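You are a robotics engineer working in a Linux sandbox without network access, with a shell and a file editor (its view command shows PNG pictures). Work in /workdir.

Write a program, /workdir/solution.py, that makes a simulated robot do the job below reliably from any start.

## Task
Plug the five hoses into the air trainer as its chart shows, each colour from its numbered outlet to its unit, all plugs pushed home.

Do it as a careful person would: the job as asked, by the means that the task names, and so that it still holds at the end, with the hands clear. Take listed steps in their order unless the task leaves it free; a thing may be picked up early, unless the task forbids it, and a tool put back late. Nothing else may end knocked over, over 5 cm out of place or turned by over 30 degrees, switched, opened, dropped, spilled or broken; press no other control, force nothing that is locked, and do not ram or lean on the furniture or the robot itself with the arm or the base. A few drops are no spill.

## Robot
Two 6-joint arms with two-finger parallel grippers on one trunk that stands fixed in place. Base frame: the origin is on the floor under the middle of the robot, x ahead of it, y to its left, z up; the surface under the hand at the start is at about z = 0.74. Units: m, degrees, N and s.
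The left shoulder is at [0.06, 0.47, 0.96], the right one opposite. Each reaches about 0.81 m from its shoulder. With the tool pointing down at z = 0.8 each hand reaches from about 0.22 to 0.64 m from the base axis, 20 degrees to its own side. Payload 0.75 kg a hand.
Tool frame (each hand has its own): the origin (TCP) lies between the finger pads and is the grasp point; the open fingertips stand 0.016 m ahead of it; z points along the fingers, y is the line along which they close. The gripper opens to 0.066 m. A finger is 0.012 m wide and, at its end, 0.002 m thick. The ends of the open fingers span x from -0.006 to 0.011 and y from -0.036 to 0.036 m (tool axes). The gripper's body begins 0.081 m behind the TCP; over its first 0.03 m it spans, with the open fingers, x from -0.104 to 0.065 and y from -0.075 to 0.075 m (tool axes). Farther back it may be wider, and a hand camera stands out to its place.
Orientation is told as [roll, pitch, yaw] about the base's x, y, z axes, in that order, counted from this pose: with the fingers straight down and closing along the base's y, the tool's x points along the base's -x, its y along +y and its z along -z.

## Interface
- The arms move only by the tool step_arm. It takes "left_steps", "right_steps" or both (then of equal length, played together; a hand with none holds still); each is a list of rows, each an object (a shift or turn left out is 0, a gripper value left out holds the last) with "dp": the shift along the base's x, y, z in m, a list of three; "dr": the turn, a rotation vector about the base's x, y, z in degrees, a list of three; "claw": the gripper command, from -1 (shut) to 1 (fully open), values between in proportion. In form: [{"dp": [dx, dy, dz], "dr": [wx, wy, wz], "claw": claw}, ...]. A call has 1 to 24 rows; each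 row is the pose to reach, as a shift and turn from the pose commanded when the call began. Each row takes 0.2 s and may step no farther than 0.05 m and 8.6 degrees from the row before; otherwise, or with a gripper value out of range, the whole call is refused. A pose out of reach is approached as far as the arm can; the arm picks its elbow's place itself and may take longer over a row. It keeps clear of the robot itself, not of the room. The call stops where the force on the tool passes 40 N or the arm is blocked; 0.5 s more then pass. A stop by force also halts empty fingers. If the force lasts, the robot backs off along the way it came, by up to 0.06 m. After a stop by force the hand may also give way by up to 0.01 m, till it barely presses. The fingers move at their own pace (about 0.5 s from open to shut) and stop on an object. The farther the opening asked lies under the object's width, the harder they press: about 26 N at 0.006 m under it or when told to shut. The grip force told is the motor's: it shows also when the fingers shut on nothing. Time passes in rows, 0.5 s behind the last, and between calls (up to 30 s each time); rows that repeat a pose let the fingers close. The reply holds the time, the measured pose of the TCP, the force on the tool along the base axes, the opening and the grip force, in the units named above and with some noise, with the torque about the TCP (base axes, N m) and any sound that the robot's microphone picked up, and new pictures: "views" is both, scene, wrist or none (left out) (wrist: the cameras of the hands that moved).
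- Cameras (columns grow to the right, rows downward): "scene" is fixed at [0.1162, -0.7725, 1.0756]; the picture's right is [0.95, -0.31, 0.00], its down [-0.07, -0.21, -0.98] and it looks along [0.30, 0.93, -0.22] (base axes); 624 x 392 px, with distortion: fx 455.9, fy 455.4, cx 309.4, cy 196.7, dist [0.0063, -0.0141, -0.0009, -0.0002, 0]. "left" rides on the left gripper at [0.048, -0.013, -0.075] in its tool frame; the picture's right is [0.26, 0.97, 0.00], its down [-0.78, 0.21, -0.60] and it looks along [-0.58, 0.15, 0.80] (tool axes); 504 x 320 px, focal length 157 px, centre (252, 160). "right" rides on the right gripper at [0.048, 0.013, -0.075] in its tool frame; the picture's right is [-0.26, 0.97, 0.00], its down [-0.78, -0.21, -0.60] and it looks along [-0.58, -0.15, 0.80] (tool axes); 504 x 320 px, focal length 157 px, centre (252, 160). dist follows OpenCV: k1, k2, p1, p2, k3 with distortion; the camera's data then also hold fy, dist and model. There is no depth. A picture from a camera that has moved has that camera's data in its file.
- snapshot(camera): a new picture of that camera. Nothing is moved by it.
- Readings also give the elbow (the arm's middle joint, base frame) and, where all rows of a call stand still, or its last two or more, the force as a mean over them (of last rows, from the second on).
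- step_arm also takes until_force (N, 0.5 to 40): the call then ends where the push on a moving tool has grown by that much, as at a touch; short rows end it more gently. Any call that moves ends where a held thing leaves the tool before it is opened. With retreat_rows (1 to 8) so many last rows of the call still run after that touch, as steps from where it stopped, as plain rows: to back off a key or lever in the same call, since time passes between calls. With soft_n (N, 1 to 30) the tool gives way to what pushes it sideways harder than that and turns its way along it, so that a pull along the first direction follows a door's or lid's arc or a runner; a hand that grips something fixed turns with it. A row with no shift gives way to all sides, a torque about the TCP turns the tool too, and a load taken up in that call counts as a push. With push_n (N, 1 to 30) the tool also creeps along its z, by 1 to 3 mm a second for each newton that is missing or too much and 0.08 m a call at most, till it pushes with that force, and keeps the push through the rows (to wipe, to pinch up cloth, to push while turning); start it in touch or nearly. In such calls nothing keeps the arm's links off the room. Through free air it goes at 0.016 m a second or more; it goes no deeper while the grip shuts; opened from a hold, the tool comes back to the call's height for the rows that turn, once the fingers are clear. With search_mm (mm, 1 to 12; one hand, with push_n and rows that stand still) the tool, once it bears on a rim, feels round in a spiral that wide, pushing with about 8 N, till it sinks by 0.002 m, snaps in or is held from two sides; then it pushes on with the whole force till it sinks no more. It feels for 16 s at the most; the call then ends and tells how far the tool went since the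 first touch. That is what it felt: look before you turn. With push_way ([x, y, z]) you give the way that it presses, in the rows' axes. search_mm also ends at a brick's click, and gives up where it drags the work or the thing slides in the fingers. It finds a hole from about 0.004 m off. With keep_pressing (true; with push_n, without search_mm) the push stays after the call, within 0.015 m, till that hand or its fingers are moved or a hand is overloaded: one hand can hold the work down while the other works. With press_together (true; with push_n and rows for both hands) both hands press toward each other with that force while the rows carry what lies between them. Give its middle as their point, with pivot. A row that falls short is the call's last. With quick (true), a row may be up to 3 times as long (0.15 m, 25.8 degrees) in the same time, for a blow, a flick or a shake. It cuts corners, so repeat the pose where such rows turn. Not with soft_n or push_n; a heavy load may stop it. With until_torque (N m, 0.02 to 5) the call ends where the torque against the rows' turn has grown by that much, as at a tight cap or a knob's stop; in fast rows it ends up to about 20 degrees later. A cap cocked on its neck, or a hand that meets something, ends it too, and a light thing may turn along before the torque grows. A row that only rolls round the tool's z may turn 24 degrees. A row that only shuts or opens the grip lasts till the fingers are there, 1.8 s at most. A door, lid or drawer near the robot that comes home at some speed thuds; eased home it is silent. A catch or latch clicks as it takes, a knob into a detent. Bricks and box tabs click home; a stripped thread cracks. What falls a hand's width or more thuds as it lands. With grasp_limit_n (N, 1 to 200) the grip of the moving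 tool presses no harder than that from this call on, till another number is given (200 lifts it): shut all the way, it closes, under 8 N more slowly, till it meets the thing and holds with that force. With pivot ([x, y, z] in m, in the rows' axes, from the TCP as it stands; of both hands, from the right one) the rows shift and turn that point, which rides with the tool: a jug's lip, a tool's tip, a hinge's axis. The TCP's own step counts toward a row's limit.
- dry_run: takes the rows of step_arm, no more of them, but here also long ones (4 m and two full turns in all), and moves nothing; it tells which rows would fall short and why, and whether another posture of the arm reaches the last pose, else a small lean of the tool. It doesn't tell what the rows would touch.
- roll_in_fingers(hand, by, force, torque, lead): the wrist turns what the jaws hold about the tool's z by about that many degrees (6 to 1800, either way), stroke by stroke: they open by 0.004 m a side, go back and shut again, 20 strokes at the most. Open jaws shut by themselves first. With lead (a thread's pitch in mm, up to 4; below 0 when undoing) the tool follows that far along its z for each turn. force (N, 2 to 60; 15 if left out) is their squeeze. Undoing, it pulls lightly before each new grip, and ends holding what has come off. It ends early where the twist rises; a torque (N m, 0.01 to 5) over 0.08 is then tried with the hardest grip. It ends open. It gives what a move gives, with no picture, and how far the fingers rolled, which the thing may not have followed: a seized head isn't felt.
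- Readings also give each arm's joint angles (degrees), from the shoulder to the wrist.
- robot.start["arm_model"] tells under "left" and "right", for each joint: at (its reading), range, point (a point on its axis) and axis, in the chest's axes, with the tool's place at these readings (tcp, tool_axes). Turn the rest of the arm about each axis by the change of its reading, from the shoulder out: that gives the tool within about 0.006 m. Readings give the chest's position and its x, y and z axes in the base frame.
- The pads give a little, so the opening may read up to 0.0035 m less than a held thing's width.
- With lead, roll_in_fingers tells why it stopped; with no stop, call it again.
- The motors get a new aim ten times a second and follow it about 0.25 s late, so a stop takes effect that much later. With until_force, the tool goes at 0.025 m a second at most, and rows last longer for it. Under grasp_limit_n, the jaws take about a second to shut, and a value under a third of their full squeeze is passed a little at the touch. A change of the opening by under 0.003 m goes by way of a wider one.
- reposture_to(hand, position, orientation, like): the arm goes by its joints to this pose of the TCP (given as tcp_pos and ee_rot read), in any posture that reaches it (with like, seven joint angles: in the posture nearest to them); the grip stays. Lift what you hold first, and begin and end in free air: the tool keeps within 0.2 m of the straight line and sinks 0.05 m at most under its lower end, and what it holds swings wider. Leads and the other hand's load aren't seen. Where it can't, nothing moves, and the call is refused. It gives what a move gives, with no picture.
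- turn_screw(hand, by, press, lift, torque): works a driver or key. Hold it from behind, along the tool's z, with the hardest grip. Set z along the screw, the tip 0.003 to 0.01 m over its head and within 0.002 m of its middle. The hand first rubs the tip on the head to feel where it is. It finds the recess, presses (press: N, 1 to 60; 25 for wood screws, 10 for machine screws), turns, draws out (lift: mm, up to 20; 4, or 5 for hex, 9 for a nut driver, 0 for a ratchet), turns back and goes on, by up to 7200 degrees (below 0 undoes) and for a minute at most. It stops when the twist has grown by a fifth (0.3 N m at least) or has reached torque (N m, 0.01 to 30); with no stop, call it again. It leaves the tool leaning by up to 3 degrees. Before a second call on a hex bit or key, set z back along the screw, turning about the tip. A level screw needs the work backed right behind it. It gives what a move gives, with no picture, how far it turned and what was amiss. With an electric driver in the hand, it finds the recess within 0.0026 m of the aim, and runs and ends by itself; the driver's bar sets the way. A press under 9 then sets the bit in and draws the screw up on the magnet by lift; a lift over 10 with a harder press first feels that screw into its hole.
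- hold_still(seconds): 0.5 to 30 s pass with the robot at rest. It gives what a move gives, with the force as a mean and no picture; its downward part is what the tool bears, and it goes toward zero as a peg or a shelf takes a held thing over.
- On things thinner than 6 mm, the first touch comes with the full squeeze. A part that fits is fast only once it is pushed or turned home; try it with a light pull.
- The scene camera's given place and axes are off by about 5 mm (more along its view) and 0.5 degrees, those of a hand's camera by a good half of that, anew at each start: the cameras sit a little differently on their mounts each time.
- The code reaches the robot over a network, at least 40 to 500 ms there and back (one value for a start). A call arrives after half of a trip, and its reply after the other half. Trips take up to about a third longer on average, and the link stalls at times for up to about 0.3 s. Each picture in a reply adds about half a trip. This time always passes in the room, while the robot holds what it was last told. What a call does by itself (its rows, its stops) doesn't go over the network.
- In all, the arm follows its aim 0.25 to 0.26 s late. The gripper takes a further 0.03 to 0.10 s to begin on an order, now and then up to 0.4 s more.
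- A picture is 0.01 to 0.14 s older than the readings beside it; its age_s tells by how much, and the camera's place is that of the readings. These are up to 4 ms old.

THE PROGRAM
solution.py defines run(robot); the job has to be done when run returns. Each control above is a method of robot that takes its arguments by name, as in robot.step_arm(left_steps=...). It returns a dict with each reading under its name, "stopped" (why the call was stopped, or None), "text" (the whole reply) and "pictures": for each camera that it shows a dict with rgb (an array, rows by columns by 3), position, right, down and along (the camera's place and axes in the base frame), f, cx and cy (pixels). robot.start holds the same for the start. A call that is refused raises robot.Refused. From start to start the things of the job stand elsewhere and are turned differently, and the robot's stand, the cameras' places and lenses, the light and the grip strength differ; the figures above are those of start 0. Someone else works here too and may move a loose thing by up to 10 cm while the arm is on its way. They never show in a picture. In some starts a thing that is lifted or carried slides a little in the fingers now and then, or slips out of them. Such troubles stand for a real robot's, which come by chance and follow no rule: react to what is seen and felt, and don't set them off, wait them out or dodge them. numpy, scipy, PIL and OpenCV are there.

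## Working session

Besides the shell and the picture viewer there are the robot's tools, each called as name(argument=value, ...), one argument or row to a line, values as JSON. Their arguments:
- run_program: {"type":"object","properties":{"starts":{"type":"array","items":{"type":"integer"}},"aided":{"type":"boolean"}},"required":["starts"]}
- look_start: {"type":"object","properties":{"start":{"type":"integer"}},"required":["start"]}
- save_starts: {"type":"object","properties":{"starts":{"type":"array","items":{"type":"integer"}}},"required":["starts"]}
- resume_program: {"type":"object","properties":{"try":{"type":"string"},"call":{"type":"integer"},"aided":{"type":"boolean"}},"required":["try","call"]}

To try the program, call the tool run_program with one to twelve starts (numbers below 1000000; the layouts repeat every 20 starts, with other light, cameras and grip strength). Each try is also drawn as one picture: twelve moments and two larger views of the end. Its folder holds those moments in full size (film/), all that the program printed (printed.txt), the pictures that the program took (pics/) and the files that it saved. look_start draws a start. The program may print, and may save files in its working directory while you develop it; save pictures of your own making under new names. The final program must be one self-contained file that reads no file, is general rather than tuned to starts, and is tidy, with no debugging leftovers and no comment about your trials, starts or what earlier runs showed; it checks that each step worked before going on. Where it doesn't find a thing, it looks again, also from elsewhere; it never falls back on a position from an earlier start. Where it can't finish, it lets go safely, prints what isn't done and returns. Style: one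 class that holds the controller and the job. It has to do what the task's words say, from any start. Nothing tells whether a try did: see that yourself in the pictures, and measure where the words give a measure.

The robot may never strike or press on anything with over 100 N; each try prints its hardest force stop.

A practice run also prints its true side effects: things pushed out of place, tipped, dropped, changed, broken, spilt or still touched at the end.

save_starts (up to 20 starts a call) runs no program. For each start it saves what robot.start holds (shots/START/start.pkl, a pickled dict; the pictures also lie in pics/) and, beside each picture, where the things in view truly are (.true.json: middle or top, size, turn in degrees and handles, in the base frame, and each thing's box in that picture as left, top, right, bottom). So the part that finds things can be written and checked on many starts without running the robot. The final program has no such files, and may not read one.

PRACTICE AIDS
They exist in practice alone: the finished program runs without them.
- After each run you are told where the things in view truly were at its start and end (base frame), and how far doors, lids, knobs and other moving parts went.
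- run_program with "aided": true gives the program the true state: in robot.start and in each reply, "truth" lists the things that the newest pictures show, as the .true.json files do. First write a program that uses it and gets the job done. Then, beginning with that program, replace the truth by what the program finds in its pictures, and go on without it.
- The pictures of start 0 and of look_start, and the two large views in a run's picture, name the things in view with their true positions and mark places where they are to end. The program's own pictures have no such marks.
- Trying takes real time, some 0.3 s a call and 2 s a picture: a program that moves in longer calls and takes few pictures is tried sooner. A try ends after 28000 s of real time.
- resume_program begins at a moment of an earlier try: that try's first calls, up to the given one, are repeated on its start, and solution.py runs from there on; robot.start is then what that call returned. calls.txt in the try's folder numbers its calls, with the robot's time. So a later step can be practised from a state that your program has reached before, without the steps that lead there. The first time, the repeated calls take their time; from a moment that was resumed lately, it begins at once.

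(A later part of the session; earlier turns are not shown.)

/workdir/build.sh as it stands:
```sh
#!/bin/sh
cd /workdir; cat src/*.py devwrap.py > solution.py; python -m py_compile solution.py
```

```bash
cd /workdir && cat src/60_job.py
```

```text
    # ------------------------------------------------------------------ looking

    def survey(self, first, rise=0.0):
        """Look over the table with both hands, this one first."""
        self.views = views = []
        for arm in sorted(self.arms, key=lambda arm: arm is not first):
            self.working = arm
            for x, y, z, tilt in self.OUTLOOKS:
                pose = self.station(arm, x, 0.04 + (y + rise) * arm.side, z + rise, tilt, -20 * arm.side)
                self.move(arm, self.within_reach(arm, pose), self.FULL_OPENING, 0.035)
                views.append(self.look(arm))
            self.park(arm)
            views.append(self.look(arm))
        self.study([view for view in views if view.located] or views)
        self.log("survey", self.plugged, len(self.plugs), views=self.views, plugs=self.plugs)

    def seek(self, plug):
        """Look from several sides at the place where a plug seems to be hidden."""
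        target = np.clip(plug.pose[:3, 3], [-0.28, -0.33, 0], [-0.02, 0.36, 0])
        self.working = arm = self.arm_for(target[1])
        tilts = np.array([25, 5, 20]) + 250 * min(target[0] + 0.17, 0)
        views = [self.look_at(arm, target, [-0.0025 * (tilt + 2), aside * arm.side, 0.1], tilt)
                 for tilt, aside in zip(tilts, (-0.02, 0.02, 0.07))]
        self.park(arm)
        self.study(self.views + views, [plug.colour])
        self.log("seek", plug.colour, target, views=views, plugs=self.plugs)

    def look_again(self, grip):
        """Look from close by at what is to be taken, and plan the grip on it anew."""
        arm, old = grip.arm, grip.plug
        above = self.backed(grip.pose, self.APPROACH)
        self.move(arm, self.within_reach(arm, self.raised(above, 0.13)), 0.05)
        self.move(arm, self.within_reach(arm, self.raised(above, 0.085)))
        view = self.look(arm)
        self.study(self.views + [view], [old.colour])
        plug = min((plug for plug in self.plugs if plug.colour == old.colour),
                   key=lambda plug: np.linalg.norm((plug.pose - old.pose)[:3, 3]))
        plug.socket = old.socket
        if grip.pull is None:
            if not plug.score or np.linalg.norm((plug.pose - old.pose)[:3, 3]) > 0.015:
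                plug, body = old, self.project(view, self.carry(old.pose, np.outer([0, 0.004, 0.008], [1, 0, 0])))
                if self.sample(view.shows[old.colour] + view.covers[old.colour], body).mean() < 0.5:
                    raise RuntimeError(f"the {old.colour} plug isn't where it was seen")
            self.log("again", self.show(plug.pose), "%.2f" % plug.score)
            self.refine(plug)
            self.log("refined", self.show(plug.pose), self.truth(plug.pose), view=view, pose=plug.pose)
        new = (self.plan_grip if grip.pull is None else self.plan_tug)(plug, [arm])
        if new is None:
            raise RuntimeError(f"the fingers have no room at the {plug.colour} plug")
        self.log("  grip", getattr(new, "tilt", 0), new.opening, getattr(new, "socket", new.pull), "cost %.1f" % new.cost, new.pose[:3, 3] * 1000)
        return new

    def refine(self, plug):
        """Fit a lying plug's outline in the nearest views that show it well."""
        centre, axis = plug.pose[None, :3, 3], plug.pose[None, :3, 0]
        views = [view for view in self.views if self.likeness(view, plug.colour, centre, axis)[0] > 0.45]
        views = sorted(views, key=lambda view: np.linalg.norm(view.camera[:3, 3] - centre))[:4]
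        pose = self.fit_plug([(view, view.camera) for view in views], plug.pose,
                             [0.003, 0.003, 0.002, 0.001, 0.1, 0.15])
        plug.pose = self.plug_pose(pose[:3, 3], pose[:3, 0])

    def measure_hold(self, arm, colour, hold):
        """See how the plug lies in the fingers, where its hose may have tipped it up."""
        view = self.look(arm)
        holds = np.array([self.nudged(hold, np.radians([0, 0, 0, 0, -rise, 0])) for rise in range(0, 91, 5)])
        poses = view.tool @ holds
        alike = self.likeness(view, colour, poses[:, :3, 3], poses[:, :3, 0])
        if alike.max() > alike[0] + 0.21:
            hold = holds[alike.argmax()]
        seen = self.fit_plug([(view, arm.mount)], hold, [0.001, 0.0004, 0.0004, 0.001, 0.07, 0.02])
        self.log("hold", arm.opening, self.show(view.tool @ hold), self.show(view.tool @ seen), self.truth(view.tool @ seen), view=view, pose=view.tool @ seen)
        return seen

    def measure_hold_at_face(self, arm, hold):
        """The same while the pin stands on the trainer's face, which tells how far ahead it is."""
        view = self.look(arm)
        hold = self.nudged(hold, (0.0008 - self.carry(view.tool @ hold, self.TIP)[0]) * hold[:3, 0])
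        seen = self.fit_plug([(view, arm.mount)], hold, [0.0003, 0.0006, 0.002, 0.001, 0.2, 0.05], 20)
        self.log("face", arm.opening, self.show(view.tool @ hold), self.show(view.tool @ seen), self.truth(view.tool @ seen), view=view, pose=view.tool @ seen)
        return seen

    def seat_depth(self, socket, colour):
        """See how deep a plug of this colour sits in a socket, where it may hang askew; None if there is none."""
        arm, home = self.arm_for(self.SOCKET_Y[socket]), self.socket_pose(socket)[:3, 3]
        out, skew = np.mgrid[0:0.0135:0.001, -24:25:12].reshape(2, -1)
        axes = self.direction(out * skew, 0 * out)
        centres = home * [0, 1, 1] + (home[0] - out)[:, None] * axes
        for offset, tilt in (([-0.013, 0, 0.042], 10), ([-0.02, 0.03 * arm.side, 0.06], 15)):
            view = self.look_at(arm, home, offset, tilt)
            alike = self.likeness(view, colour, centres, axes) * (1 - 0.004 * np.abs(skew))
            if view.located and alike.max() > self.SEEN:
                guess = self.plug_pose(centres[alike.argmax()], axes[alike.argmax()])
                pose = self.fit_plug([(view, view.camera)], guess, [0.005, 0.001, 0.0002, 0.001, 0.01, 0.03], 20)
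                self.log("seat", socket, colour, "%.2f" % alike.max(), self.show(pose), self.truth(pose), view=view, pose=pose)
                return self.carry(pose, self.TIP)[0]
        self.log("seat", socket, colour, "EMPTY %.2f" % alike.max(), view=view, pose=self.socket_pose(socket))
        return None

    # ----------------------------------------------------------------- handling

    def raised(self, pose, height):
        """The pose straight above another with the TCP at least this high."""
        return self.nudged(pose, np.array([0, 0, max(height - pose[2, 3], 0)]))

    def backed(self, pose, distance):
        """A pose drawn back along the fingers."""
        return self.nudged(pose, -distance * pose[:3, 2])

    def off_table(self, pose, opening):
        """A pose drawn back just so far that the fingertips clear the table."""
        corners = list(product((-0.006, 0.011), (-opening / 2 - 0.002, opening / 2 + 0.002), [0.016]))
        return self.backed(pose, min(self.carry(pose, corners)[:, 2].min() + 0.0003, 0) / pose[2, 2])

    def close_in(self, arm, pose, opening, narrow, approach=APPROACH):
        """Bring the open fingers down round something, along their own direction."""
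        above, near = self.within_reach(arm, self.backed(pose, approach)), self.backed(pose, 0.016)
        if np.linalg.norm((above - self.tool(arm))[:2, 3]) > 0.01:
            self.move(arm, self.within_reach(arm, self.raised(above, 0.085)), opening)
        self.move(arm, above, opening)
        self.move(arm, near, pace=0.012, until_force=self.BUMP)
        self.trim(arm, near, self.PINCH, [0.0012, 0.0012, 0.003], 3)
        goal = self.off_table(pose, narrow)
        self.move(arm, self.backed(self.off_table(pose, opening), 0.001), pace=0.004)
        self.move(arm, goal, narrow, pace=0.001)
        self.log("  at", self.twist(goal, self.tool(arm))[:3] * 1000, arm.force)
        for _ in range(2):
            if arm.force[2] < 8:
                self.trim(arm, goal, self.PINCH, [0.004, 0.004, 0.0012], 1)
        if arm.force[2] > 8:
            self.bear(arm, self.tool(arm), [0, 0, -1])
        self.log("  at", self.twist(goal, self.tool(arm))[:3] * 1000, arm.force)
        if (self.tool(arm) - goal)[2, 3] > 0.003:
            raise RuntimeError("something lies under the fingertips")

    def shut(self, arm, squeeze=200):
        """Shut the fingers; a stop halts them halfway, so they are then told once more."""
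        if self.set_opening(arm, 0, grasp_limit_n=squeeze)["stopped"]:
            self.set_opening(arm, 0)

    @staticmethod
    def check_grip(arm, least=0.011, most=0.0155):
        if not least < arm.opening < most:
            raise RuntimeError(f"the fingers stand {arm.opening:.4f} m apart and have no proper hold")

    def pick_up(self, grip):
        """Take a plug off the table and return its pose in the tool's frame."""
        arm, pose, lying = grip.arm, grip.pose, grip.plug.pose
        self.close_in(arm, pose, grip.opening, 0.018)
        self.shut(arm)
        self.log("  closed", arm.opening)
        self.check_grip(arm, self.FIRM, 0.0142)
        hold = np.linalg.inv(self.tool(arm)) @ self.raised(lying, self.REST_Z)
        hold = self.frame(Rotation.from_euler("y", np.arctan2(-hold[2, 0], hold[0, 0])).as_matrix(),
                          hold[:3, 3] * [1, 0, 1])
        back = np.array([min(-0.085 - pose[0, 3], -0.012), 0, 0]) - 0.012 * lying[:3, 0] * (pose[0, 3] > -0.17)
        for goal in (self.nudged(pose, [0, 0, 0.012] - 0.012 * lying[:3, 0]),
                     self.raised(self.nudged(pose, back), 0.04), self.raised(self.nudged(pose, back), self.CARRY_Z)):
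            self.move(arm, self.within_reach(arm, goal), pace=0.012, until_force=self.BUMP)
        self.check_grip(arm)
        return hold

    def tug(self, grip):
        """Take a hose lightly and draw its plug out to where it can be taken."""
        arm = grip.arm
        self.close_in(arm, grip.pose, grip.opening, 0.013)
        self.shut(arm, 12)
        self.log("  closed", arm.opening)
        self.check_grip(arm, 0.0025, 0.011)
        lifted = self.nudged(grip.pose, np.array([0, 0, 0.006]))
        self.move(arm, lifted)
        self.move(arm, self.nudged(lifted, grip.pull), pace=0.008, until_force=self.BUMP)
        self.move(arm, self.nudged(lifted, grip.pull + [0, 0, 0.022 - lifted[2, 3], 0, 0, 0]), pace=0.008)
        self.let_go(arm)

    def push_home(self, arm, aim, tip):
        """Push ever harder straight into the socket; return whether the pin went in."""
        depths = [-0.002]
        for force in range(1, 24, 2):
            goal = self.nudged(aim, np.array([np.clip(depths[-1] + 0.0015, 0.001, self.PIN_LENGTH + 0.004), 0, 0]))
            reply = self.bear(arm, goal, [force, 0, 0])
            self.log("    push", force, self.carry(self.tool(arm), tip) * 1000, arm.force, arm.opening, "snap" in reply["text"], reply["stopped"] or "")
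            self.check_grip(arm)
            miss = self.carry(self.tool(arm), tip) - self.carry(aim, tip)
            depths.append(miss[0])
            progress = depths[-1] - depths[:3][-1]
            if reply["stopped"] or arm.opening < self.FIRM - 0.0003:
                return progress > 0.004
            if "heard: snap" in reply["text"]:
                self.bear(arm, self.nudged(self.tool(arm), np.array([0.0005, 0, 0])), [force + 1, 0, 0])
                return True
            if miss[0] > self.PIN_LENGTH + 0.004 or force >= 11 and progress < (0.0025 if force < 15 else 0.0045):
                return False
            if force <= 5 and miss[0] > 0.0015:
                aim = self.nudged(aim, miss * [0, 0.6, 0.3])
        return True

    def draw_back(self, arm, aim, tip):
        """Ease the push off and draw the pin clear of the socket."""
        for force in (0, -3, -6, -9, -12, -15):
            depth = self.carry(self.tool(arm), tip)[0]
            if force and depth < 0.001:
                break
            self.bear(arm, self.nudged(aim, np.array([depth - 0.003, 0, 0])), [force, 0, 0])
        self.bear(arm, self.nudged(aim, np.array([-0.008, 0, 0])), [0, 0, 0])

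    def plug_in(self, grip, hold):
        """Carry a held plug to its socket and push it in; return whether it went in."""
        arm, socket, colour = grip.arm, grip.socket, grip.plug.colour
        strain, angles = self.socket_angles(arm, socket, hold)
        if strain > 7:
            return False

        def aim(depth):
            return self.tool_for(self.socket_pose(socket, depth), hold, *angles)

        self.move(arm, self.within_reach(arm, self.raised(aim(-0.05), self.CARRY_Z)), pace=0.018)
        self.move(arm, self.within_reach(arm, self.raised(aim(-0.016), self.CARRY_Z - 0.01)), pace=0.015)
        for _ in range(2):
            self.move(arm, aim(-0.011), pace=0.01)
            self.check_grip(arm)
            hold = self.measure_hold(arm, colour, hold)
            if self.strain(arm, aim(self.PIN_LENGTH)) < 9:
                break
            strain, angles = self.socket_angles(arm, socket, hold)
            if strain > 9:
                return False
        for _ in range(3):
            if arm.opening < self.FIRM or self.strain(arm, aim(self.PIN_LENGTH)) > 9:
                break
            tip = self.carry(hold, self.TIP)
            self.move(arm, aim(-0.005), pace=0.005)
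            self.trim(arm, aim(-0.002), tip, [0.0012, 0.0007, 0.0007])
            self.log("  aimed", angles, (self.carry(self.tool(arm), tip) - self.carry(aim(0), tip)) * 1000, arm.force)
            at_face = aim(0)
            self.unchecked[socket] = colour
            if self.push_home(arm, at_face, tip):
                self.bear(arm, self.tool(arm), [2, 0, 0])
                self.let_go(arm)
                return True
            self.bear(arm, self.tool(arm), [3, 0, 0])
            hold = self.measure_hold_at_face(arm, hold)
            self.draw_back(arm, at_face, tip)
        return False

    def push_again(self, socket, depth):
        """Take hold of a plug that stands out of its socket and push it home."""
        pose, arm = self.socket_pose(socket, depth), self.arm_for(self.SOCKET_Y[socket])
        hold = self.hold_for(min((26, 33, 20), key=lambda tilt: self.socket_strain(arm, socket, tilt)))
        pose = self.tool_for(pose, hold, *self.socket_angles(arm, socket, hold, [0])[1])
        opening = 0.024 + 0.7 * (self.PIN_LENGTH - depth)
        self.close_in(arm, pose, opening, opening - 0.004, 0.03)
        self.shut(arm)
        self.check_grip(arm)
        for force in range(5, 20, 2):
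            reply = self.bear(arm, self.nudged(self.tool(arm), np.array([0.0005, 0, 0])), [force, 0, 0])
            self.log("    repush", force, self.tool(arm)[:3, 3] * 1000, arm.force, arm.opening, "snap" in reply["text"], reply["stopped"] or "")
            if reply["stopped"] or "heard: snap" in reply["text"] or force > 13 and arm.force[0] < -20:
                break
        self.bear(arm, self.tool(arm), [2, 0, 0])
        self.let_go(arm)

    def secure(self, socket, colour):
        """Look at a socket and push its plug till it is seen to be home; return whether it is."""
        for slack in (0.0009, 0.0014, 0.002):
            depth = self.seat_depth(socket, colour)
            if depth is None:
                self.plugged.pop(socket, None)
                return False
            self.plugged[socket] = colour
            if depth > self.PIN_LENGTH - slack:
                return True
            self.log("PUSH AGAIN", socket, depth)
            try:
                self.push_again(socket, depth)
            except self.troubles:
                self.log("TROUBLE", "in push again")
                self.recover(self.working)
        return False

    def lay_down(self, grip, hold):
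        """Lay a held plug where it can be taken better."""
        arm = grip.arm
        here = self.tool(arm)
        here = self.nudged(here, np.array([min(-0.06 - here[0, 3], 0), 0, 0]))
        self.move(arm, self.within_reach(arm, self.raised(here, self.CARRY_Z)), pace=0.012)
        pose = self.nudged(self.resting_place(grip, hold), np.array([0, 0, 0.004]))
        self.log("lay", self.show(pose @ hold))
        self.move(arm, self.within_reach(arm, self.raised(pose, self.CARRY_Z)), pace=0.018)
        self.move(arm, pose, pace=0.012)
        self.let_go(arm)
        self.laid_for = grip.plug.socket

    def let_go(self, arm):
        """Open the fingers a little and draw them up, clear of plugs and hoses."""
        self.set_opening(arm, max(arm.opening + 0.005, 0.023))
        pose = self.tool(arm)
        if pose[2, 3] > 0.04:
            pose = self.nudged(pose, 0.02 * self.unit(-pose[:3, 2] * [0.3, 1, 1]))
        else:
            pose = self.backed(pose, self.APPROACH)
        self.move(arm, self.within_reach(arm, pose), pace=0.008)
        self.move(arm, self.within_reach(arm, self.raised(self.nudged(pose, np.array([-0.01, 0, 0])), 0.1)))

    def recover(self, arm):
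        """After a failed step, put down whatever the hand holds and raise it."""
        pose = self.tool(arm)
        with suppress(*self.troubles):
            if 0.003 < arm.opening < 0.017 and pose[2, 3] > 0.035:
                pose = self.nudged(pose, np.array([min(-0.11 - pose[0, 3], 0), 0, 0]))
                for goal in (pose, self.nudged(pose, np.array([0, 0, 0.032 - pose[2, 3]]))):
                    self.move(arm, self.within_reach(arm, goal), pace=0.012)
        for _ in range(3):
            with suppress(*self.troubles):
                if self.tool(arm)[2, 3] < 0.09 or arm.opening < 0.017:
                    self.let_go(arm)

    # ------------------------------------------------------------------ the job

    def check_sockets(self):
        """Make sure of the sockets at which something may have changed."""
        for socket in sorted(self.unchecked):
            self.take_turn(self.arm_for(self.SOCKET_Y[socket]))
            self.home[socket] = self.secure(socket, self.unchecked[socket])
            del self.unchecked[socket]

    def take_turn(self, arm):
        """Make room for an arm by parking the one that worked last."""
        if arm is not self.working:
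            self.park(self.working)
        self.working = arm

    def next_grip(self):
        """Look, if need be also from elsewhere, till a plug or a hose can be taken; None if none can."""
        for rise in (0.0, 0.04, -0.02):
            self.survey(self.working, rise)
            grip = self.choose()
            wanted = [grip.plug.colour, *self.plugged.values()] if grip else self.COLOURS
            for plug in [plug for plug in self.plugs if plug.score < 0.4 and plug.colour in wanted]:
                self.seek(plug)
                grip = self.choose()
            if grip:
                return grip
            self.tried.clear()
        return None

    def handle(self, grip):
        """Bring one plug into its socket, or a step nearer to it."""
        self.working, self.laid_for = grip.arm, None
        self.log("TAKE", grip.plug.colour, grip.plug.socket, getattr(grip, "socket", "tug"), grip.arm.name)
        try:
            grip = self.look_again(grip)
            if grip.pull is not None:
                self.tug(grip)
                return
            hold = self.pick_up(grip)
        finally:
            self.tried[grip.plug.colour].append(grip)
        if grip.socket is None or not self.plug_in(grip, hold):
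            self.lay_down(grip, hold)

    def work(self):
        """Plug in one plug after the other, and look at them all once more at the end."""
        for _ in range(self.ROUNDS):
            try:
                self.check_sockets()
                if len(self.plugged) == len(self.SOCKET_Y):
                    self.unchecked = dict(self.plugged)
                    self.check_sockets()
                    if len(self.plugged) == len(self.SOCKET_Y) and not self.unchecked:
                        return
                elif grip := self.next_grip():
                    self.handle(grip)
                else:
                    return
            except self.troubles as trouble:
                self.log("TROUBLE", trouble)
                self.recover(self.working)

    def run(self):
        try:
            self.get_ready()
        except self.troubles as trouble:
            print(f"Not done: no hose is plugged in, because {trouble}.")
            return
        self.work()
        with suppress(*self.troubles):
            self.park(self.working)
        undone = [colour for colour, sockets in self.chart.items() if not all(map(self.home.get, sockets))]
        print(f"Not done: not home at both ends: {', '.join(undone)}." if undone else "All ten plugs are home.")
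```

```bash
cd /workdir && cat src/30_move.py src/40_see.py src/42_trace.py && cat devwrap.py
```

```text
    # ------------------------------------------------------------------ moving

    def send(self, arm, commands, opening=None, **options):
        """Run one call whose rows are these commanded joint angles."""
        start = self.forward(arm, arm.joints + arm.lead)[0]
        rows = []
        for joints in commands:
            change = self.twist(start, self.forward(arm, joints)[0])
            rows.append({"dp": change[:3].tolist(), "dr": np.degrees(change[3:]).tolist()})
            if opening is not None:
                rows[-1]["claw"] = float(np.clip(2 * opening / self.FULL_OPENING - 1, -1, 1))
        reply = self.robot.step_arm(**{arm.name + "_steps": rows}, **options)
        self.note_readings(arm, reply)
        arm.lead = np.zeros(6) if reply["stopped"] else commands[-1] - arm.joints
        if "heard: pop" in reply["text"]:
            self.unchecked.update(self.plugged)
        return reply

    def stiction(self, arm, joints):
        """How far each joint's command must lead before the joint gives way."""
        reach = np.linalg.norm(self.forward(arm, joints)[0][:2, 3] - arm.points[0, :2])
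        return np.radians([0.16, 0.08 + 1.42 * reach, 0.34, 0.11, 0.09, 0.11])

    def follow(self, arm, path, opening=None, **options):
        """Go through free air along joint angles, leading each joint by its stiction."""
        commands, before, lead = [], arm.joints, arm.lead
        for joints in path:
            step = joints - before
            lead = np.where(np.abs(step) > 4e-4, np.sign(step) * self.stiction(arm, joints), lead)
            commands.append(joints + lead)
            before = joints
        commands.append(commands[-1])
        for first in range(0, len(commands), 24):
            reply = self.send(arm, commands[first:first + 24], opening, **options)
            if reply["stopped"]:
                return reply
        band = self.stiction(arm, arm.joints)
        slid = (arm.joints - (before - step)) * np.sign(step) > np.radians([0.06, 0.06, 0.12, 0.2, 0.15, 0.2])
        arm.lead = np.where(slid, lead, np.clip(arm.lead, -0.9 * band, 0.9 * band))
        return reply

    def trim(self, arm, goal, point, slack, tries=6):
        """Creep until a point that rides with the tool is within slack (x, y, z) of its goal."""
        for _ in range(tries):
            tool = self.tool(arm)
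            miss = np.r_[self.carry(goal, point) - self.carry(tool, point), self.twist(tool, goal)[3:]]
            if np.linalg.norm(miss[:3] / slack) < 1:
                return True
            jacobian = self.jacobian_at(arm, arm.joints, tool[:3, :3] @ point)
            if np.linalg.norm(miss[:3]) < 0.003:
                jacobian[:, 1] = 0
            weights = 1 / np.r_[slack, np.full(3, 0.06)]
            step = np.linalg.lstsq(np.vstack([jacobian * weights[:, None], np.eye(6) / 0.05]),
                                   np.r_[miss * weights, np.zeros(6)], rcond=None)[0]
            self.follow(arm, [arm.joints + 0.85 * step])
        return False

    def jacobian_at(self, arm, joints, offset):
        """The Jacobian, in the trainer's axes, of a point at this offset from the TCP."""
        jacobian = np.kron(np.eye(2), self.base[:3, :3]) @ self.forward(arm, joints)[1]
        jacobian[:3] += np.cross(jacobian[3:].T, offset).T
        return jacobian

    def bear(self, arm, goal, force, **options):
        """In contact: make for a pose so that the fingertips would push there with this force."""
        joints = self.joints_for(arm, goal, arm.joints)
        if joints is None:
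            raise RuntimeError(f"the {arm.name} hand can't reach its goal")
        torques = self.jacobian_at(arm, joints, 0.013 * goal[:3, 2])[:3].T @ force
        start = arm.joints + arm.lead
        end = (joints + torques / self.STIFFNESS
               + self.stiction(arm, joints) * np.clip((joints - arm.joints) / 0.001, -1, 1))
        count = 2 + int(np.abs(end - start).max() / 0.02)
        return self.send(arm, list(np.linspace(start, end, count + 1)[1:]) + [end] * 2, **options)

    def move(self, arm, goal, opening=None, pace=0.03, **options):
        """Take the tool along a straight line to a pose."""
        start, first = self.tool(arm), arm.joints
        last = self.posture_for(arm, goal)
        if last is None:
            raise RuntimeError(f"the {arm.name} hand can't reach its goal")
        count = 1 + int(max(np.linalg.norm(goal[:3, 3] - start[:3, 3]) / pace, np.linalg.norm(last - first) / 0.09,
                            np.linalg.norm(self.twist(start, goal)[3:]) / 0.08))
        path = []
        for share in np.arange(1, count) / count:
            share -= 0.04 * np.sin(2 * np.pi * share)
            blend = first + share * (last - first)
            pose = self.frame(self.tool(arm, blend)[:3, :3], start[:3, 3] + share * (goal - start)[:3, 3])
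            joints = self.joints_for(arm, pose, blend, 1)
            path.append(blend if joints is None else joints)
        stopped = self.follow(arm, path + [last], opening, **options)["stopped"]
        if stopped:
            raise RuntimeError(f"the {arm.name} hand was stopped: {stopped}")

    def set_opening(self, arm, opening, **options):
        return self.send(arm, [arm.joints + arm.lead] * 2, opening, **options)

    @classmethod
    def attitude(cls, tilt, heading=0.0, lean=0.0):
        """Tool axes with the fingers tilted forward, leaning sideways and headed (degrees)."""
        return Rotation.from_euler("yxz", [-tilt, lean, heading], degrees=True).as_matrix() @ cls.TOOL_DOWN


    # ------------------------------------------------------------ finding plugs

    def classify(self, view):
        """Give a view, for each material, how much each pixel looks like it."""
        pixels = self.project(view, np.mgrid[-0.28:-0.02:0.01, -0.28:0.42:0.01, 0:1].reshape(3, -1).T)
        seen = self.sample(view.clear, pixels) > 0.99
        table = np.median(self.sample(view.image, pixels[seen]), 0) if seen.any() else view.image.mean((0, 1))
        logs = np.log((cv2.GaussianBlur(view.image, (0, 0), 0.6) + 3) / (table + 3))
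        tones = np.dstack([logs[..., 0] - logs[..., 1], logs[..., 2] - logs[..., 1], logs.mean(2)])
        view.shows = {}
        for name, (middle, span, paling) in self.MATERIALS.items():
            misses = (tones - middle) @ [[1, 0, 0], [0, 1, 0], [0, -paling, 1]] / span
            view.shows[name] = (view.unhidden / (1 + (misses ** 2).sum(2) ** 3)).astype(np.float32)
        grey = np.where(view.unhidden > 0, np.clip(200 + 60 * tones[..., 2], 0, 255), 200).astype(np.float32)
        view.shows["black"] *= np.clip((cv2.medianBlur(grey.astype(np.uint8), 45) - grey - 3) / 12, 0, 1)
        for colour in self.COLOURS:
            view.shows[colour] = cv2.morphologyEx(view.shows[colour], cv2.MORPH_CLOSE, None)
        view.shows["hose"] = np.max([view.shows[colour] for colour in self.COLOURS], 0)
        view.covers = {colour: cv2.dilate(view.shows["hose"] - view.shows[colour], None) * (1 - view.shows[colour])
                       for colour in self.COLOURS}

    def likeness(self, view, colour, centres, axes):
        """How much a view looks like a plug of this colour at each centre and axis (0 to 1)."""
        sights = self.unit(view.camera[:3, 3] - centres)
        across = self.unit(np.cross(sights, axes))
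        slant = (sights * axes).sum(1)
        slant = np.clip(slant / np.sqrt(1.01 - slant ** 2), -1.2, 1.2)[:, None, None]

        def share(image, spots, shift=0.0):
            along, aside = np.array(spots).T[..., None] / 1000
            points = centres[:, None] + (along + shift) * axes[:, None] + aside * across[:, None]
            return self.sample(image, self.project(view, points)).mean(1)

        own, brass, steel = (view.shows[name] for name in (colour, "brass", "steel"))
        cover = view.covers[colour]
        rear, front = -0.003 * np.maximum(slant, 0), -0.003 * np.minimum(slant, 0)
        spots = [(x, y) for x in (-9, -3, 3, 9) for y in (-5, 0, 5)]
        body = share(own, spots) / np.maximum(1 - 0.8 * share(cover, spots), 0.5)
        ferrule = share(np.maximum(brass, 0.5 * np.maximum(steel, cover)),
                        [(x, y) for x in (-16, -19) for y in (-2, 0, 2)], rear)
        pin = share(np.maximum(steel, 0.5 * cover), [(17, 0), (20, 0), (22, 0)], front)
        around = (share(own, [(x, y) for x in (-7, 0, 7) for y in (-11, 11)])
                  + share(own, [(17, y) for y in (-6, 0, 6)], 2 * front)
                  + share(own, [(-17, y) for y in (-6, 0, 6)], rear)) / 3
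        return body * (0.3 + 0.45 * ferrule + 0.25 * pin) * (1 - 0.7 * around)

    @staticmethod
    def direction(heading, rise):
        return np.stack([np.cos(heading) * np.cos(rise), np.sin(heading) * np.cos(rise), np.sin(rise)], -1)

    @classmethod
    def plug_pose(cls, centre, axis):
        """A plug's pose with its y level."""
        side = cls.unit(np.cross([0, 0, 1], axis))
        return cls.frame(np.c_[axis, side, np.cross(axis, side)], centre)

    def carve(self, views, colours):
        """For each colour, how well all views agree that it fills each cell of the space over the table."""
        weights = np.full(self.CELLS, 0.1, np.float32)
        sums = {colour: weights * np.float32(np.log(0.3)) for colour in colours}
        for view in views:
            camera = view.camera.astype(np.float32)
            pixels = self.project(view, self.cells, camera).astype(np.float32)
            weight = self.sample(view.clear, pixels) * 0.1 / ((self.cells - camera[:3, 3]) ** 2).sum(-1)
            weights = weights + weight
            for colour in colours:
                # Another hose may hide this one, and a thin yellow one blurs into the tone of brass.
                shown = np.max([view.shows[colour], 0.35 * view.shows["hose"],
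                                0.5 * view.shows["brass"] * (colour == "yellow")], 0)
                sums[colour] += weight * self.sample(np.log(0.04 + shown), pixels)
        return {colour: np.exp(total / weights) for colour, total in sums.items()}

    def agreement(self, views, colour, known, values):
        """How much the views look like one more plug at each row of x, y, z, heading and rise (0 to 1)."""
        centres, axes = values[:, :3], self.direction(values[:, 3], values[:, 4])
        total, weights, doubt = 0.0, 0.04, 0.0
        for view in views:
            eye = view.camera[:3, 3]
            pixels = self.project(view, centres + np.array([-0.018, -0.006, 0, 0.006, 0.018])[:, None, None] * axes)
            seen = self.sample(view.unhidden, pixels)
            weight = seen.min(0) * 0.01 / ((centres - eye) ** 2).sum(1) ** 2
            for pose in known:
                weight *= np.linalg.norm(np.cross(pose[:3, 3] - eye, self.unit(centres - eye)), axis=1) > 0.01
            total, weights = total + weight * self.likeness(view, colour, centres, axes), weights + weight
            doubt = doubt + (seen - self.sample(view.shows[colour] + view.covers[colour], pixels))[1:4].mean(0) ** 2
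        sunk = self.REST_Z + 0.01 * np.abs(axes[:, 2]) - centres[:, 2]
        in_trainer = centres[:, 0] + 0.024 * np.abs(axes[:, 0])
        return (total / weights / (1 + doubt) - np.interp(sunk, [-0.1, -0.008, 0, 0.01], [0.2, 0.09, 0, 0.3])
                - 50 * np.maximum(in_trainer, 0))

    def spot_plug(self, views, colour, space, known):
        """The likeliest plug of one colour besides the known ones: its pose and score."""
        thick = ndimage.uniform_filter(space, (5, 5, 3), mode="constant")
        peaks = np.argwhere(thick == ndimage.maximum_filter(thick, (1, 1, 7)))
        centres = peaks * self.CELL + self.CORNER
        worth = thick[tuple(peaks.T)] - 2 * centres[:, 2]
        for pose in known:
            worth[np.linalg.norm(centres - pose[:3, 3], axis=1) < 0.015] = 0
        turns = np.mgrid[0:2 * np.pi:np.pi / 12, -0.5:0.6:0.5].reshape(2, -1).T
        guesses = np.c_[np.repeat(centres[np.argsort(-worth)[:300]], len(turns), 0), np.tile(turns, (300, 1))]

        def score(values):
            return self.agreement(views, colour, known, values)

        scores, found = score(guesses), []
        for _ in range(3):
            first = guesses[scores.argmax()]
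            found.append(self.best_guess(score, first, np.diag([0.002, 0.002, 0.004, 0.12, 0.2]) ** 2, 500, 6))
            scores[np.linalg.norm(guesses[:, :3] - first[:3], axis=1) < 0.01] = -1
        scores = score(np.array(found))
        best = found[scores.argmax()]
        return self.plug_pose(best[:3], self.direction(*best[3:])), scores.max()

    def grow(self, space, paths, scores, goal, left):
        """Lengthen the candidate paths of a hose by one step, keeping the best that can still reach a goal."""
        bends = np.mgrid[-0.6:0.61:0.15, -0.5:0.51:0.25].reshape(2, -1).T
        ways = self.unit(paths[:, -1] - paths[:, -2])
        sides = self.unit(np.cross([0, 0, 1], ways))
        ways = self.unit(ways[:, None] + bends @ np.stack([sides, np.cross(ways, sides)], 1))
        points = paths[:, -1:] + self.HOSE_STEP * ways
        x, y, z = points.transpose(2, 0, 1)
        found = ndimage.map_coordinates(space, ((points - self.CORNER) / self.CELL).T, order=1, cval=0.25).T
        astray = np.max([(0.002 - z) * (np.minimum(x, y) > self.TABLE_EDGE), z - 0.075, x + 0.01, y - 0.43,
                         0.3 * (np.linalg.norm(points - goal, axis=2) - left)], 0, initial=0)
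        scores = scores[:, None] + found - bends ** 2 @ [0.7, 1.2] - 0.8 * np.abs(z) - 200 * astray
        order, points = np.argsort(-scores, None), points.reshape(-1, 3)
        cells = np.floor(points[order] / [0.004, 0.004, 0.008]) @ [1, 1e3, 1e6]
        keep = order[np.sort(np.unique(cells, return_index=True)[1])[:500]]
        paths = np.concatenate([paths[keep // len(bends)], points[keep, None]], 1)
        apart = np.linalg.norm((paths[:, :-3] - paths[:, -1:]) * [1, 1, 0.4], axis=2).min(1, initial=1)
        return paths, scores.ravel()[keep] - found.ravel()[keep] * np.interp(apart, [0.005, 0.009], [0.8, 0])

    def trace_hose(self, space, start, end=None):
        """Follow a hose from one plug, to the other if that is known: its score and its points."""
        space = ndimage.gaussian_filter(space, 0.6)
        space[-8:] = 0
        for pose in [start] if end is None else [start, end]:
            space[np.linalg.norm(self.cells - pose[:3, 3], axis=3) < 0.013] = 0
        stub = self.TAIL - np.outer([-1, 0, 1, 2], [self.HOSE_STEP, 0, 0])
        ending = self.carry(start if end is None else end, stub[:0:-1])
        paths, scores, finished = self.carry(start, stub[None, :2]), np.zeros(1), []
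        longest = self.HOSE_LENGTH + (0 if end is None else 0.04)
        for length in np.arange(self.HOSE_STEP, longest, self.HOSE_STEP):
            left = np.inf if end is None else max(longest - length - 0.025, 0.02)
            paths, scores = self.grow(space, paths, scores, ending[0], left)
            miss = 0 if end is None else np.maximum(np.linalg.norm(paths[:, -3:] - ending, axis=2) - 0.004, 0).sum(1)
            credit = np.interp(length / self.HOSE_LENGTH, [0.6, 0.9, 1, 1.1], [0.72, 0.84, 1, 0.95])
            means = credit * (scores - 100 * miss) * self.HOSE_STEP / length
            finished.append((means.max(), paths[means.argmax(), 1:]))
        return max(finished[-1 if end is None else -24:], key=lambda item: item[0])

    def cross_legs(self, hose, start, end):
        """Where the legs of a hose meet, one lies across the other; join them up that way."""
        gaps = np.linalg.norm(hose[:, None, :2] - hose[:, :2], axis=2) + np.tri(len(hose), k=12)
        first, last = np.unravel_index(gaps.argmin(), gaps.shape)
        before, bend, after = np.split(hose, [first + 1, last])
        fork = np.vstack([self.carry(start, self.TIP), before, after, self.carry(end, self.TIP)])
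        touching = gaps.min() < 0.007 and self.area(bend) * self.area(fork) > 0
        return np.vstack([before, bend[::-1], after]) if touching else hose

    def shown(self, colour, points):
        """How much the views, the near ones above all, show a colour at points (0 to 1)."""
        total, weights = 0.0, 5.0
        for view in self.views:
            pixels = self.project(view, points)
            weight = self.sample(view.clear, pixels) / ((points - view.camera[:3, 3]) ** 2).sum(1)
            total, weights = total + weight * self.sample(view.shows[colour], pixels), weights + weight
        return total / weights

    def study(self, views, colours=COLOURS):
        """Work out from views how the hoses run and where the loose plugs lie; hidden ones score 0."""
        self.views, self.plugs = views, [plug for plug in self.plugs if plug.colour not in colours]
        for colour, space in self.carve(views, colours).items():
            ends = [Record(pose=self.socket_pose(socket), score=1.0, loose=False)
                    for socket in self.chart[colour] if socket in self.plugged]
            while len(ends) < 2:
                pose, score = self.spot_plug(views, colour, space, [end.pose for end in ends])
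                ends.append(Record(pose=pose, score=score * (score > self.SEEN), loose=True))
            first, second = sorted(ends, key=lambda end: -end.score)
            fit, hose = self.trace_hose(space, first.pose, second.pose)
            if second.score < 0.55:
                free_fit, free = self.trace_hose(space, first.pose)
                self.log("  doubt", colour, self.show(second.pose), "%.2f fit %.2f free %.2f" % (second.score, fit, free_fit), free[-1])
                if second.score - 2 * max(free_fit - fit, 0) < self.SEEN:
                    axis = self.unit((free[-1] - free[-4]) * [1, 1, 0])
                    hose, second.score = free, 0.0
                    second.pose = self.plug_pose(free[-1] - self.TAIL[0] * axis, axis)
            hose = self.cross_legs(hose, first.pose, second.pose)
            found = ndimage.map_coordinates(space, ((hose - self.CORNER) / self.CELL).T, order=1)
            evidence = np.minimum(found, self.shown(colour, hose))
            self.hoses[colour], seen = hose, evidence >= 0.55 * np.percentile(evidence, 70)
            self.plugs += [Record(colour=colour, pose=end.pose, score=end.score, twin=twin.pose,
                                  hose=hose[::way], seen=seen[::way])
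                           for end, twin, way in ((first, second, 1), (second, first, -1)) if end.loose]


# ---- development only
import pickle as _pickle, traceback as _tb, time as _time
class _Logged:
    def __init__(s, robot):
        s._r = robot; s.start = robot.start; s.Refused = robot.Refused; s.log = [0]; s.out = open('calls.pkl', 'wb'); _pickle.dump(('start', {}, robot.start), s.out); s.last = robot.start; s.notes = []; s.truth = []; s.t = 0; s.views = {}; s.troubles = 0; s.takes = []
    def __getattr__(s, name):
        def call(**k):
            o = getattr(s._r, name)(**k); s.log.append(0); _pickle.dump((name, k, o), s.out); s.last = o; s.t = o.get('t', s.t)
            if o.get('pictures'): s.truth = o.get('truth', [])
            x = [l for l in o['text'].split('\n') if l.startswith('heard') and l != 'heard: snap']
            if x: print(len(s.log) - 1, x, file=_F)
            return o
        return call
_F = None
def _log(self, *a, view=None, pose=None, views=None, plugs=None):
    r = self.robot; print(len(r.log) - 1, *a, file=_F, flush=True)
    if a[0] in ('TROUBLE',): r.troubles += 1
    if a[0] == 'TAKE':
        r.takes.append(len(self.plugged))
        if r.takes[-9:].count(r.takes[-1]) == 9: raise KeyError('dev stop')
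    if view is not None: r.notes.append((a[0], view.index, [pose]))
    for v in views or []: r.notes.append((a[0], v.index, [p.pose for p in plugs]))
def _show(self, T):
    return '(%.1f %.1f %.1f h%.0f p%.0f)' % (*T[:3, 3] * 1000, np.degrees(np.arctan2(T[1, 0], T[0, 0])), np.degrees(np.arcsin(T[2, 0])))
def _origin(self):
    b = self.base[:3, 3]; return np.array([round(b[0] / .05) * .05, round((b[1] - .003) / .05) * .05 + .003, -.74])
def _truth(self, T):
    P = [t for t in self.robot.truth if 'plug' in t['name']]
    if not P: return ''
    t = min(P, key=lambda t: np.linalg.norm(_origin(self) + t['centre'] - T[:3, 3]))
    return 'true(%.1f %.1f %.1f h%.0f p%.0f)' % (*(_origin(self) + t['centre'] - .002 * T[:3, 0]) * 1000, t['yaw'] + 90, t['tilt'] - 90)
_photo = HosePlugger.photograph
def _photograph(self, arm):
    v = _photo(self, arm); v.index = len(self.robot.log) - 1; return v
_loc = HosePlugger.locate
def _locate(self, v):
    _loc(self, v)
    self.robot.views[v.index] = dict(hand=v.arm.name, focal=v.focal, centre=v.centre, opening=v.opening, camera=v.camera, tool=v.tool, mount=v.arm.mount, located=v.located, origin=_origin(self), plugged=dict(self.plugged))
    if not v.located: _log(self, 'not located')
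    return v
HosePlugger.log = _log; HosePlugger.show = _show; HosePlugger.truth = _truth; HosePlugger.photograph = _photograph; HosePlugger.locate = _locate
def run(robot):
    global _F
    np.set_printoptions(precision=2, suppress=True, linewidth=200)
    _F = open('dev.txt', 'w'); r = _Logged(robot); t0 = _time.time(); s = HosePlugger(r)
    try:
        s.run()
    except Exception:
        print(_tb.format_exc()); print(_tb.format_exc(), file=_F)
    finally:
        print('plugged', len(s.plugged), 'troubles', getattr(r, 'troubles', 0) if 'troubles' in vars(r) else 0, 'real %.0f cpu %.0f mem %d' % (_time.time() - t0, _time.process_time(), __import__('resource').getrusage(0).ru_maxrss / 1024))
        _F.close(); r.out.close(); _pickle.dump((None, r.notes, r.views), open('log.pkl', 'wb'))
```

```bash
cd /workdir && cat pl2.py; cat sm.sh dv.sh; cat edit.py; ls runs | grep 025; sh sm.sh 025
```

```text
"pl2.py RUN start:call[:views] -> study + choose offline, overlay"
from det2 import *
def controller(r):
    s=H(Record(start=r.log[0][2],Refused=KeyError));s.base[:3,3]=list(r.views.values())[-1]['origin'];s.log=lambda *a,**k:print('  ',*a) if VERB else None
    s.show=lambda T:'(%.0f %.0f %.0f h%.0f)'%(*T[:3,3]*1000,np.degrees(np.arctan2(T[1,0],T[0,0])));s.truth=lambda T:''
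    s.chart=dict(green=[0,3],red=[1,5],blue=[2,6],yellow=[4,8],black=[7,9]);r.s=s;return s
VERB=os.environ.get('V')
def drawgrip(r,v,im,g,S=1.4):
    s=r.s;im=np.ascontiguousarray(im[::-1,::-1]);f=lambda p:tuple(np.clip((s.project(v,np.array([p]))[0]+.5)*S,-9999,9999).astype(int))
    for sg in(-1,1): cv2.line(im,f(s.carry(g.pose,[-.003,sg*g.opening/2,.012])),f(s.carry(g.pose,[.009,sg*g.opening/2,.012])),(255,128,0),2)
    if g.pull is not None: cv2.arrowedLine(im,f(s.carry(g.pose,s.PINCH)),f(s.carry(g.pose,s.PINCH)+g.pull[:3]),(255,128,0),2)
    return np.ascontiguousarray(im[::-1,::-1])
if __name__=='__main__':
  np.set_printoptions(precision=2);ims=[];L=[];R={}
  for a in sys.argv[2:]:
    n,k,ks=(a+':').split(':')[:3]
    if n not in R: R={n:Run(sys.argv[1]+'_start'+n)};controller(R[n])
    r=R[n];s=r.s;I=[x for x in surveys(r) if x[0]<=int(k)][-1];V=[r.view(i) for i in I];s.plugged=V[0].plugged
    t0=time.time();s.study(V);t1=time.time();g=s.choose()
    print(a,'%.1fs %.1fs'%(t1-t0,time.time()-t1),g and (g.plug.colour,g.plug.socket,g.arm.name,'cost %.1f'%g.cost,getattr(g,'socket','tug'),s.show(g.plug.pose),g.pull is not None and g.pull[[0,1,5]]))
    for j in ks:
        im=overlay(r,V[int(j)],s.plugs,{c:h[:,:3] for c,h in s.hoses.items()});ims.append(drawgrip(r,V[int(j)],im,g) if g else im);L.append('%s %d'%(n,I[int(j)]))
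  if ims: mosaic(ims,2,'tmp/m.png',1,L)
#!/bin/sh
# sm.sh RUN : one-line story per try
for d in /workdir/runs/$1*; do echo "$(basename $d): $(grep -E 'TAKE|TROUBLE|PUSH AGAIN|EMPTY|seek|Error|heard|not located| lay ' $d/dev.txt | sed -E 's/^([0-9]+) TAKE (\w+) ([0-9]) ([0-9]) .*/\2\3/; s/^([0-9]+) TAKE (\w+) ([0-9]) (\w+) .*/\1:\2\3-\4/; s/^[0-9]+ lay .*/lay/; s/(0\.0[0-9]{3})[0-9]+/\1/' | tr '\n' ';')"; done
#!/bin/sh
# dv.sh RUN from to
awk -v a=$2 -v b=$3 '$1>=a && $1<=b' /workdir/runs/$1/dev.txt | grep -v doubt | cut -c1-${4:-150}
def sub(p,*pairs):
    p='/workdir/'+p;t=open(p).read()
    for a,b in zip(pairs[::2],pairs[1::2]):
        assert t.count(a)==1,(p,t.count(a),a);t=t.replace(a,b)
    open(p,'w').write(t)
def method(name,text):
    "replace a method (with decorators) anywhere in src"
    import glob,re
    for p in glob.glob('/workdir/src/*.py'):
        t=open(p).read();m=re.search(r'(    @\w+\n)?    def %s\(.*?(?=\n\n    (def|@|#)|\n*\Z)'%name,t,re.S)
        if m:
            open(p,'w').write((t[:m.start()]+text.strip('\n')+t[m.end():]).replace('\n\n\n\n','\n\n'));return
    raise KeyError(name)
025_start80
025_start81
025_start82
025_start83
025_start84
025_start90
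025_start93
025_start94
025_start97
025_start98
025_start80: black9;black7;blue2;blue6;yellow8;yellow4;green0;green3;red5;563:red1-tug;599:red1-tug;634:red1-None;
025_start81: black7;118 seek black [-0.06 -0.06  0.  ];black9;130 TROUBLE the fingers stand 0.0000 m apart and have no proper hold;black9;163 TROUBLE the fingers stand 0.0000 m apart and have no proper hold;black9;195 TROUBLE something lies under the fingertips;black9;227 TROUBLE something lies under the fingertips;black9;lay;294 seat 9 black EMPTY 0.06;black9;yellow8;yellow4;blue6;blue2;green3;green0;red5;red1;856 PUSH AGAIN 7 0.0128;
025_start82: black9;black7;yellow8;yellow4;blue6;blue2;green3;401 not located;442 PUSH AGAIN 3 0.0118;481:green0-tug;524 seek green [-0.11 -0.02  0.  ];524:green0-tug;red5;615:red1-tug;red1;green0;718 TROUBLE something lies under the fingertips;green0;lay;760 TROUBLE the left hand was stopped: stopped in row 8 (left hand): the arm was blocked; the commanded pose is now the measured one;785:green0-tug;green0;832 TROUBLE something lies under the fingertips;green0;lay;873 ['heard: pop'];873 TROUBLE the left hand was stopped: stopped in row 3 (left hand): the arm was blocked; the commanded pose is now the measured one;880 PUSH AGAIN 2 0.0127;905 PUSH AGAIN 4 0.0125;932 seat 6 blue EMPTY 0.11;966 seek blue [-0.02 -0.03  0.  ];green0;lay;985 TROUBLE the left hand was stopped: stopped in row 7 (left hand): the arm was blocked; the commanded pose is now the measured one;1015 seek blue [-0.02  0.    0.  ];1015:blue6-tug;blue6;1066 TROUBLE the right hand was stopped: stopped in row 6 (right hand): the arm was blocked; the commanded pose is now the measured one;1097 seek blue [-0.08  0.15  0.  ];1097:blue6-None;1114 TROUBLE the left hand was stopped: stopped in row 16 (left hand): the force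 on the tool passed its limit at 40 N (the readings are from after the stop); the commanded pose is now the measured one;1146 seek blue [-0.06  0.06  0.  ];blue6;1225:green0-tug;1228 TROUBLE the fingers have no room at the green plug;1271:green0-tug;1286 TROUBLE the right hand was stopped: stopped in row 7 (right hand): the arm was blocked; the commanded pose is now the measured one;1309:green0-tug;1325 ['heard: pop'];1330 PUSH AGAIN 2 0.0105;1356 seat 3 green EMPTY 0.01;1365 PUSH AGAIN 7 0.0130;green0;lay;green0;green3;1550 PUSH AGAIN 1 0.0128;1578 PUSH AGAIN 4 0.0107;1602 PUSH AGAIN 5 0.0126;
025_start83: black9;91 PUSH AGAIN 9 0.0125;black7;yellow8;249 seek yellow [-0.16 -0.05  0.  ];249:yellow4-tug;296 seek yellow [-0.13 -0.05  0.  ];296:yellow4-tug;339 seek yellow [-0.13 -0.05  0.  ];339:yellow4-tug;343 not located;yellow4;blue6;blue2;green3;green0;670:red5-None;lay;red5;769:red1-None;lay;red1;lay;red1;lay;893:red1-None;lay;red1;987 PUSH AGAIN 7 0.0128;
025_start84: black9;black7;yellow8;yellow4;blue6;blue2;green3;green0;red5;red1;
025_start90: black9;black7;blue6;blue2;yellow4;yellow8;green3;green0;lay;green0;538 PUSH AGAIN 0 0.0130;red5;590 TROUBLE the left hand was stopped: stopped in row 12 (left hand): the held thing left the tool; the commanded pose is now the measured one;613:red5-tug;red5;red1;
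025_start93: blue6;blue2;176 seek yellow [-0.12 -0.    0.  ];yellow8;yellow4;black7;289 not located;black9;360 TROUBLE the right hand was stopped: stopped in row 5 (right hand): the held thing left the tool; the commanded pose is now the measured one;black9;green3;green0;red5;red1;613 not located;
025_start94: black9;black7;yellow8;yellow4;blue6;blue2;green3;395 not located;red5;511 seek green [-0.02 -0.01  0.  ];red1;592 seek green [-0.02 -0.01  0.  ];619 seek green [-0.02 -0.01  0.  ];green0;623 TROUBLE the fingers have no room at the green plug;653 seek green [-0.02 -0.01  0.  ];653:green0-None;656 TROUBLE the fingers have no room at the green plug;706 seek green [-0.02 -0.01  0.  ];733 seek green [-0.02 -0.01  0.  ];
025_start97: black9;black7;green3;202 PUSH AGAIN 3 0.0130;green0;blue2;blue6;419 seek yellow [-0.05 -0.07  0.  ];427 seek yellow [-0.07 -0.02  0.  ];yellow8;465 PUSH AGAIN 8 0.0046;yellow4;red5;red1;678 PUSH AGAIN 7 0.0124;
025_start98: black9;black7;yellow8;227 seek yellow [-0.13 -0.05  0.  ];yellow4;blue6;blue2;green3;green0;504:red5-tug;red5;red1;597 not located;
```

```bash
cd /workdir && ./build.sh; grep -n "survey" runs/025_start94/dev.txt | cut -c1-40 | tr '\n' ';'; echo; V=1 python pl2.py 025 94:250:16 94:380:16 94:448:16 2>&1 | grep -v doubt | cut -c1-140
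```

```text
2:54 survey {} 10;22:108 survey {9: 'black'} 9;40:165 survey {9: 'black', 7: 'black'} 8;60:218 survey {9: 'black', 7: 'black', 8;78:276 survey {9: 'black', 7: 'black', 8;99:336 survey {9: 'black', 7: 'black', 8;120:391 survey {9: 'black', 7: 'black', ;144:448 survey {9: 'black', 7: 'black', ;165:504 survey {9: 'black', 7: 'black', ;193:565 survey {9: 'black', 7: 'black', ;197:585 survey {9: 'black', 7: 'black', ;205:612 survey {9: 'black', 7: 'black', ;218:646 survey {9: 'black', 7: 'black', ;231:679 survey {9: 'black', 7: 'black', ;235:699 survey {9: 'black', 7: 'black', ;243:726 survey {9: 'black', 7: 'black', ;
     yellow 4 (-139 -40 8 h54) score 0.80 drawback -16.0 snag 0 right t20 o0.030 s4 cost 0.5
94:250:16 11.1s 0.5s ('yellow', 4, 'right', 'cost 0.5', 4, '(-139 -40 8 h54)', False)
     swap green 3 [0, 3]
     swap green 0 [0, 3]
     green 3 (-153 152 8 h115) score 0.71 drawback -12.0 snag 0 left t20 o0.021 s3 cost 7.4
     tug green left at [-122.39   15.04   33.18] by [35.36 35.36  0.  ] cost 9.9
94:380:16 7.2s 0.5s ('green', 3, 'left', 'cost 7.4', 3, '(-153 152 8 h115)', False)
     green 0 (-37 7 8 h-8) score 0.52 drawback -16.0 snag 3 left t33 o0.021 s0 cost 5.1
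     tug green left at [-143.8    76.38   50.54] by [-75.   0. -57.] cost 19.2
     red 5 (-89 263 8 h-28) score 0.85 drawback 0.4 snag 0 left t10 o0.030 s5 cost 1.4
94:448:16 6.3s 1.2s ('red', 5, 'left', 'cost 1.4', 5, '(-89 263 8 h-28)', False)
```

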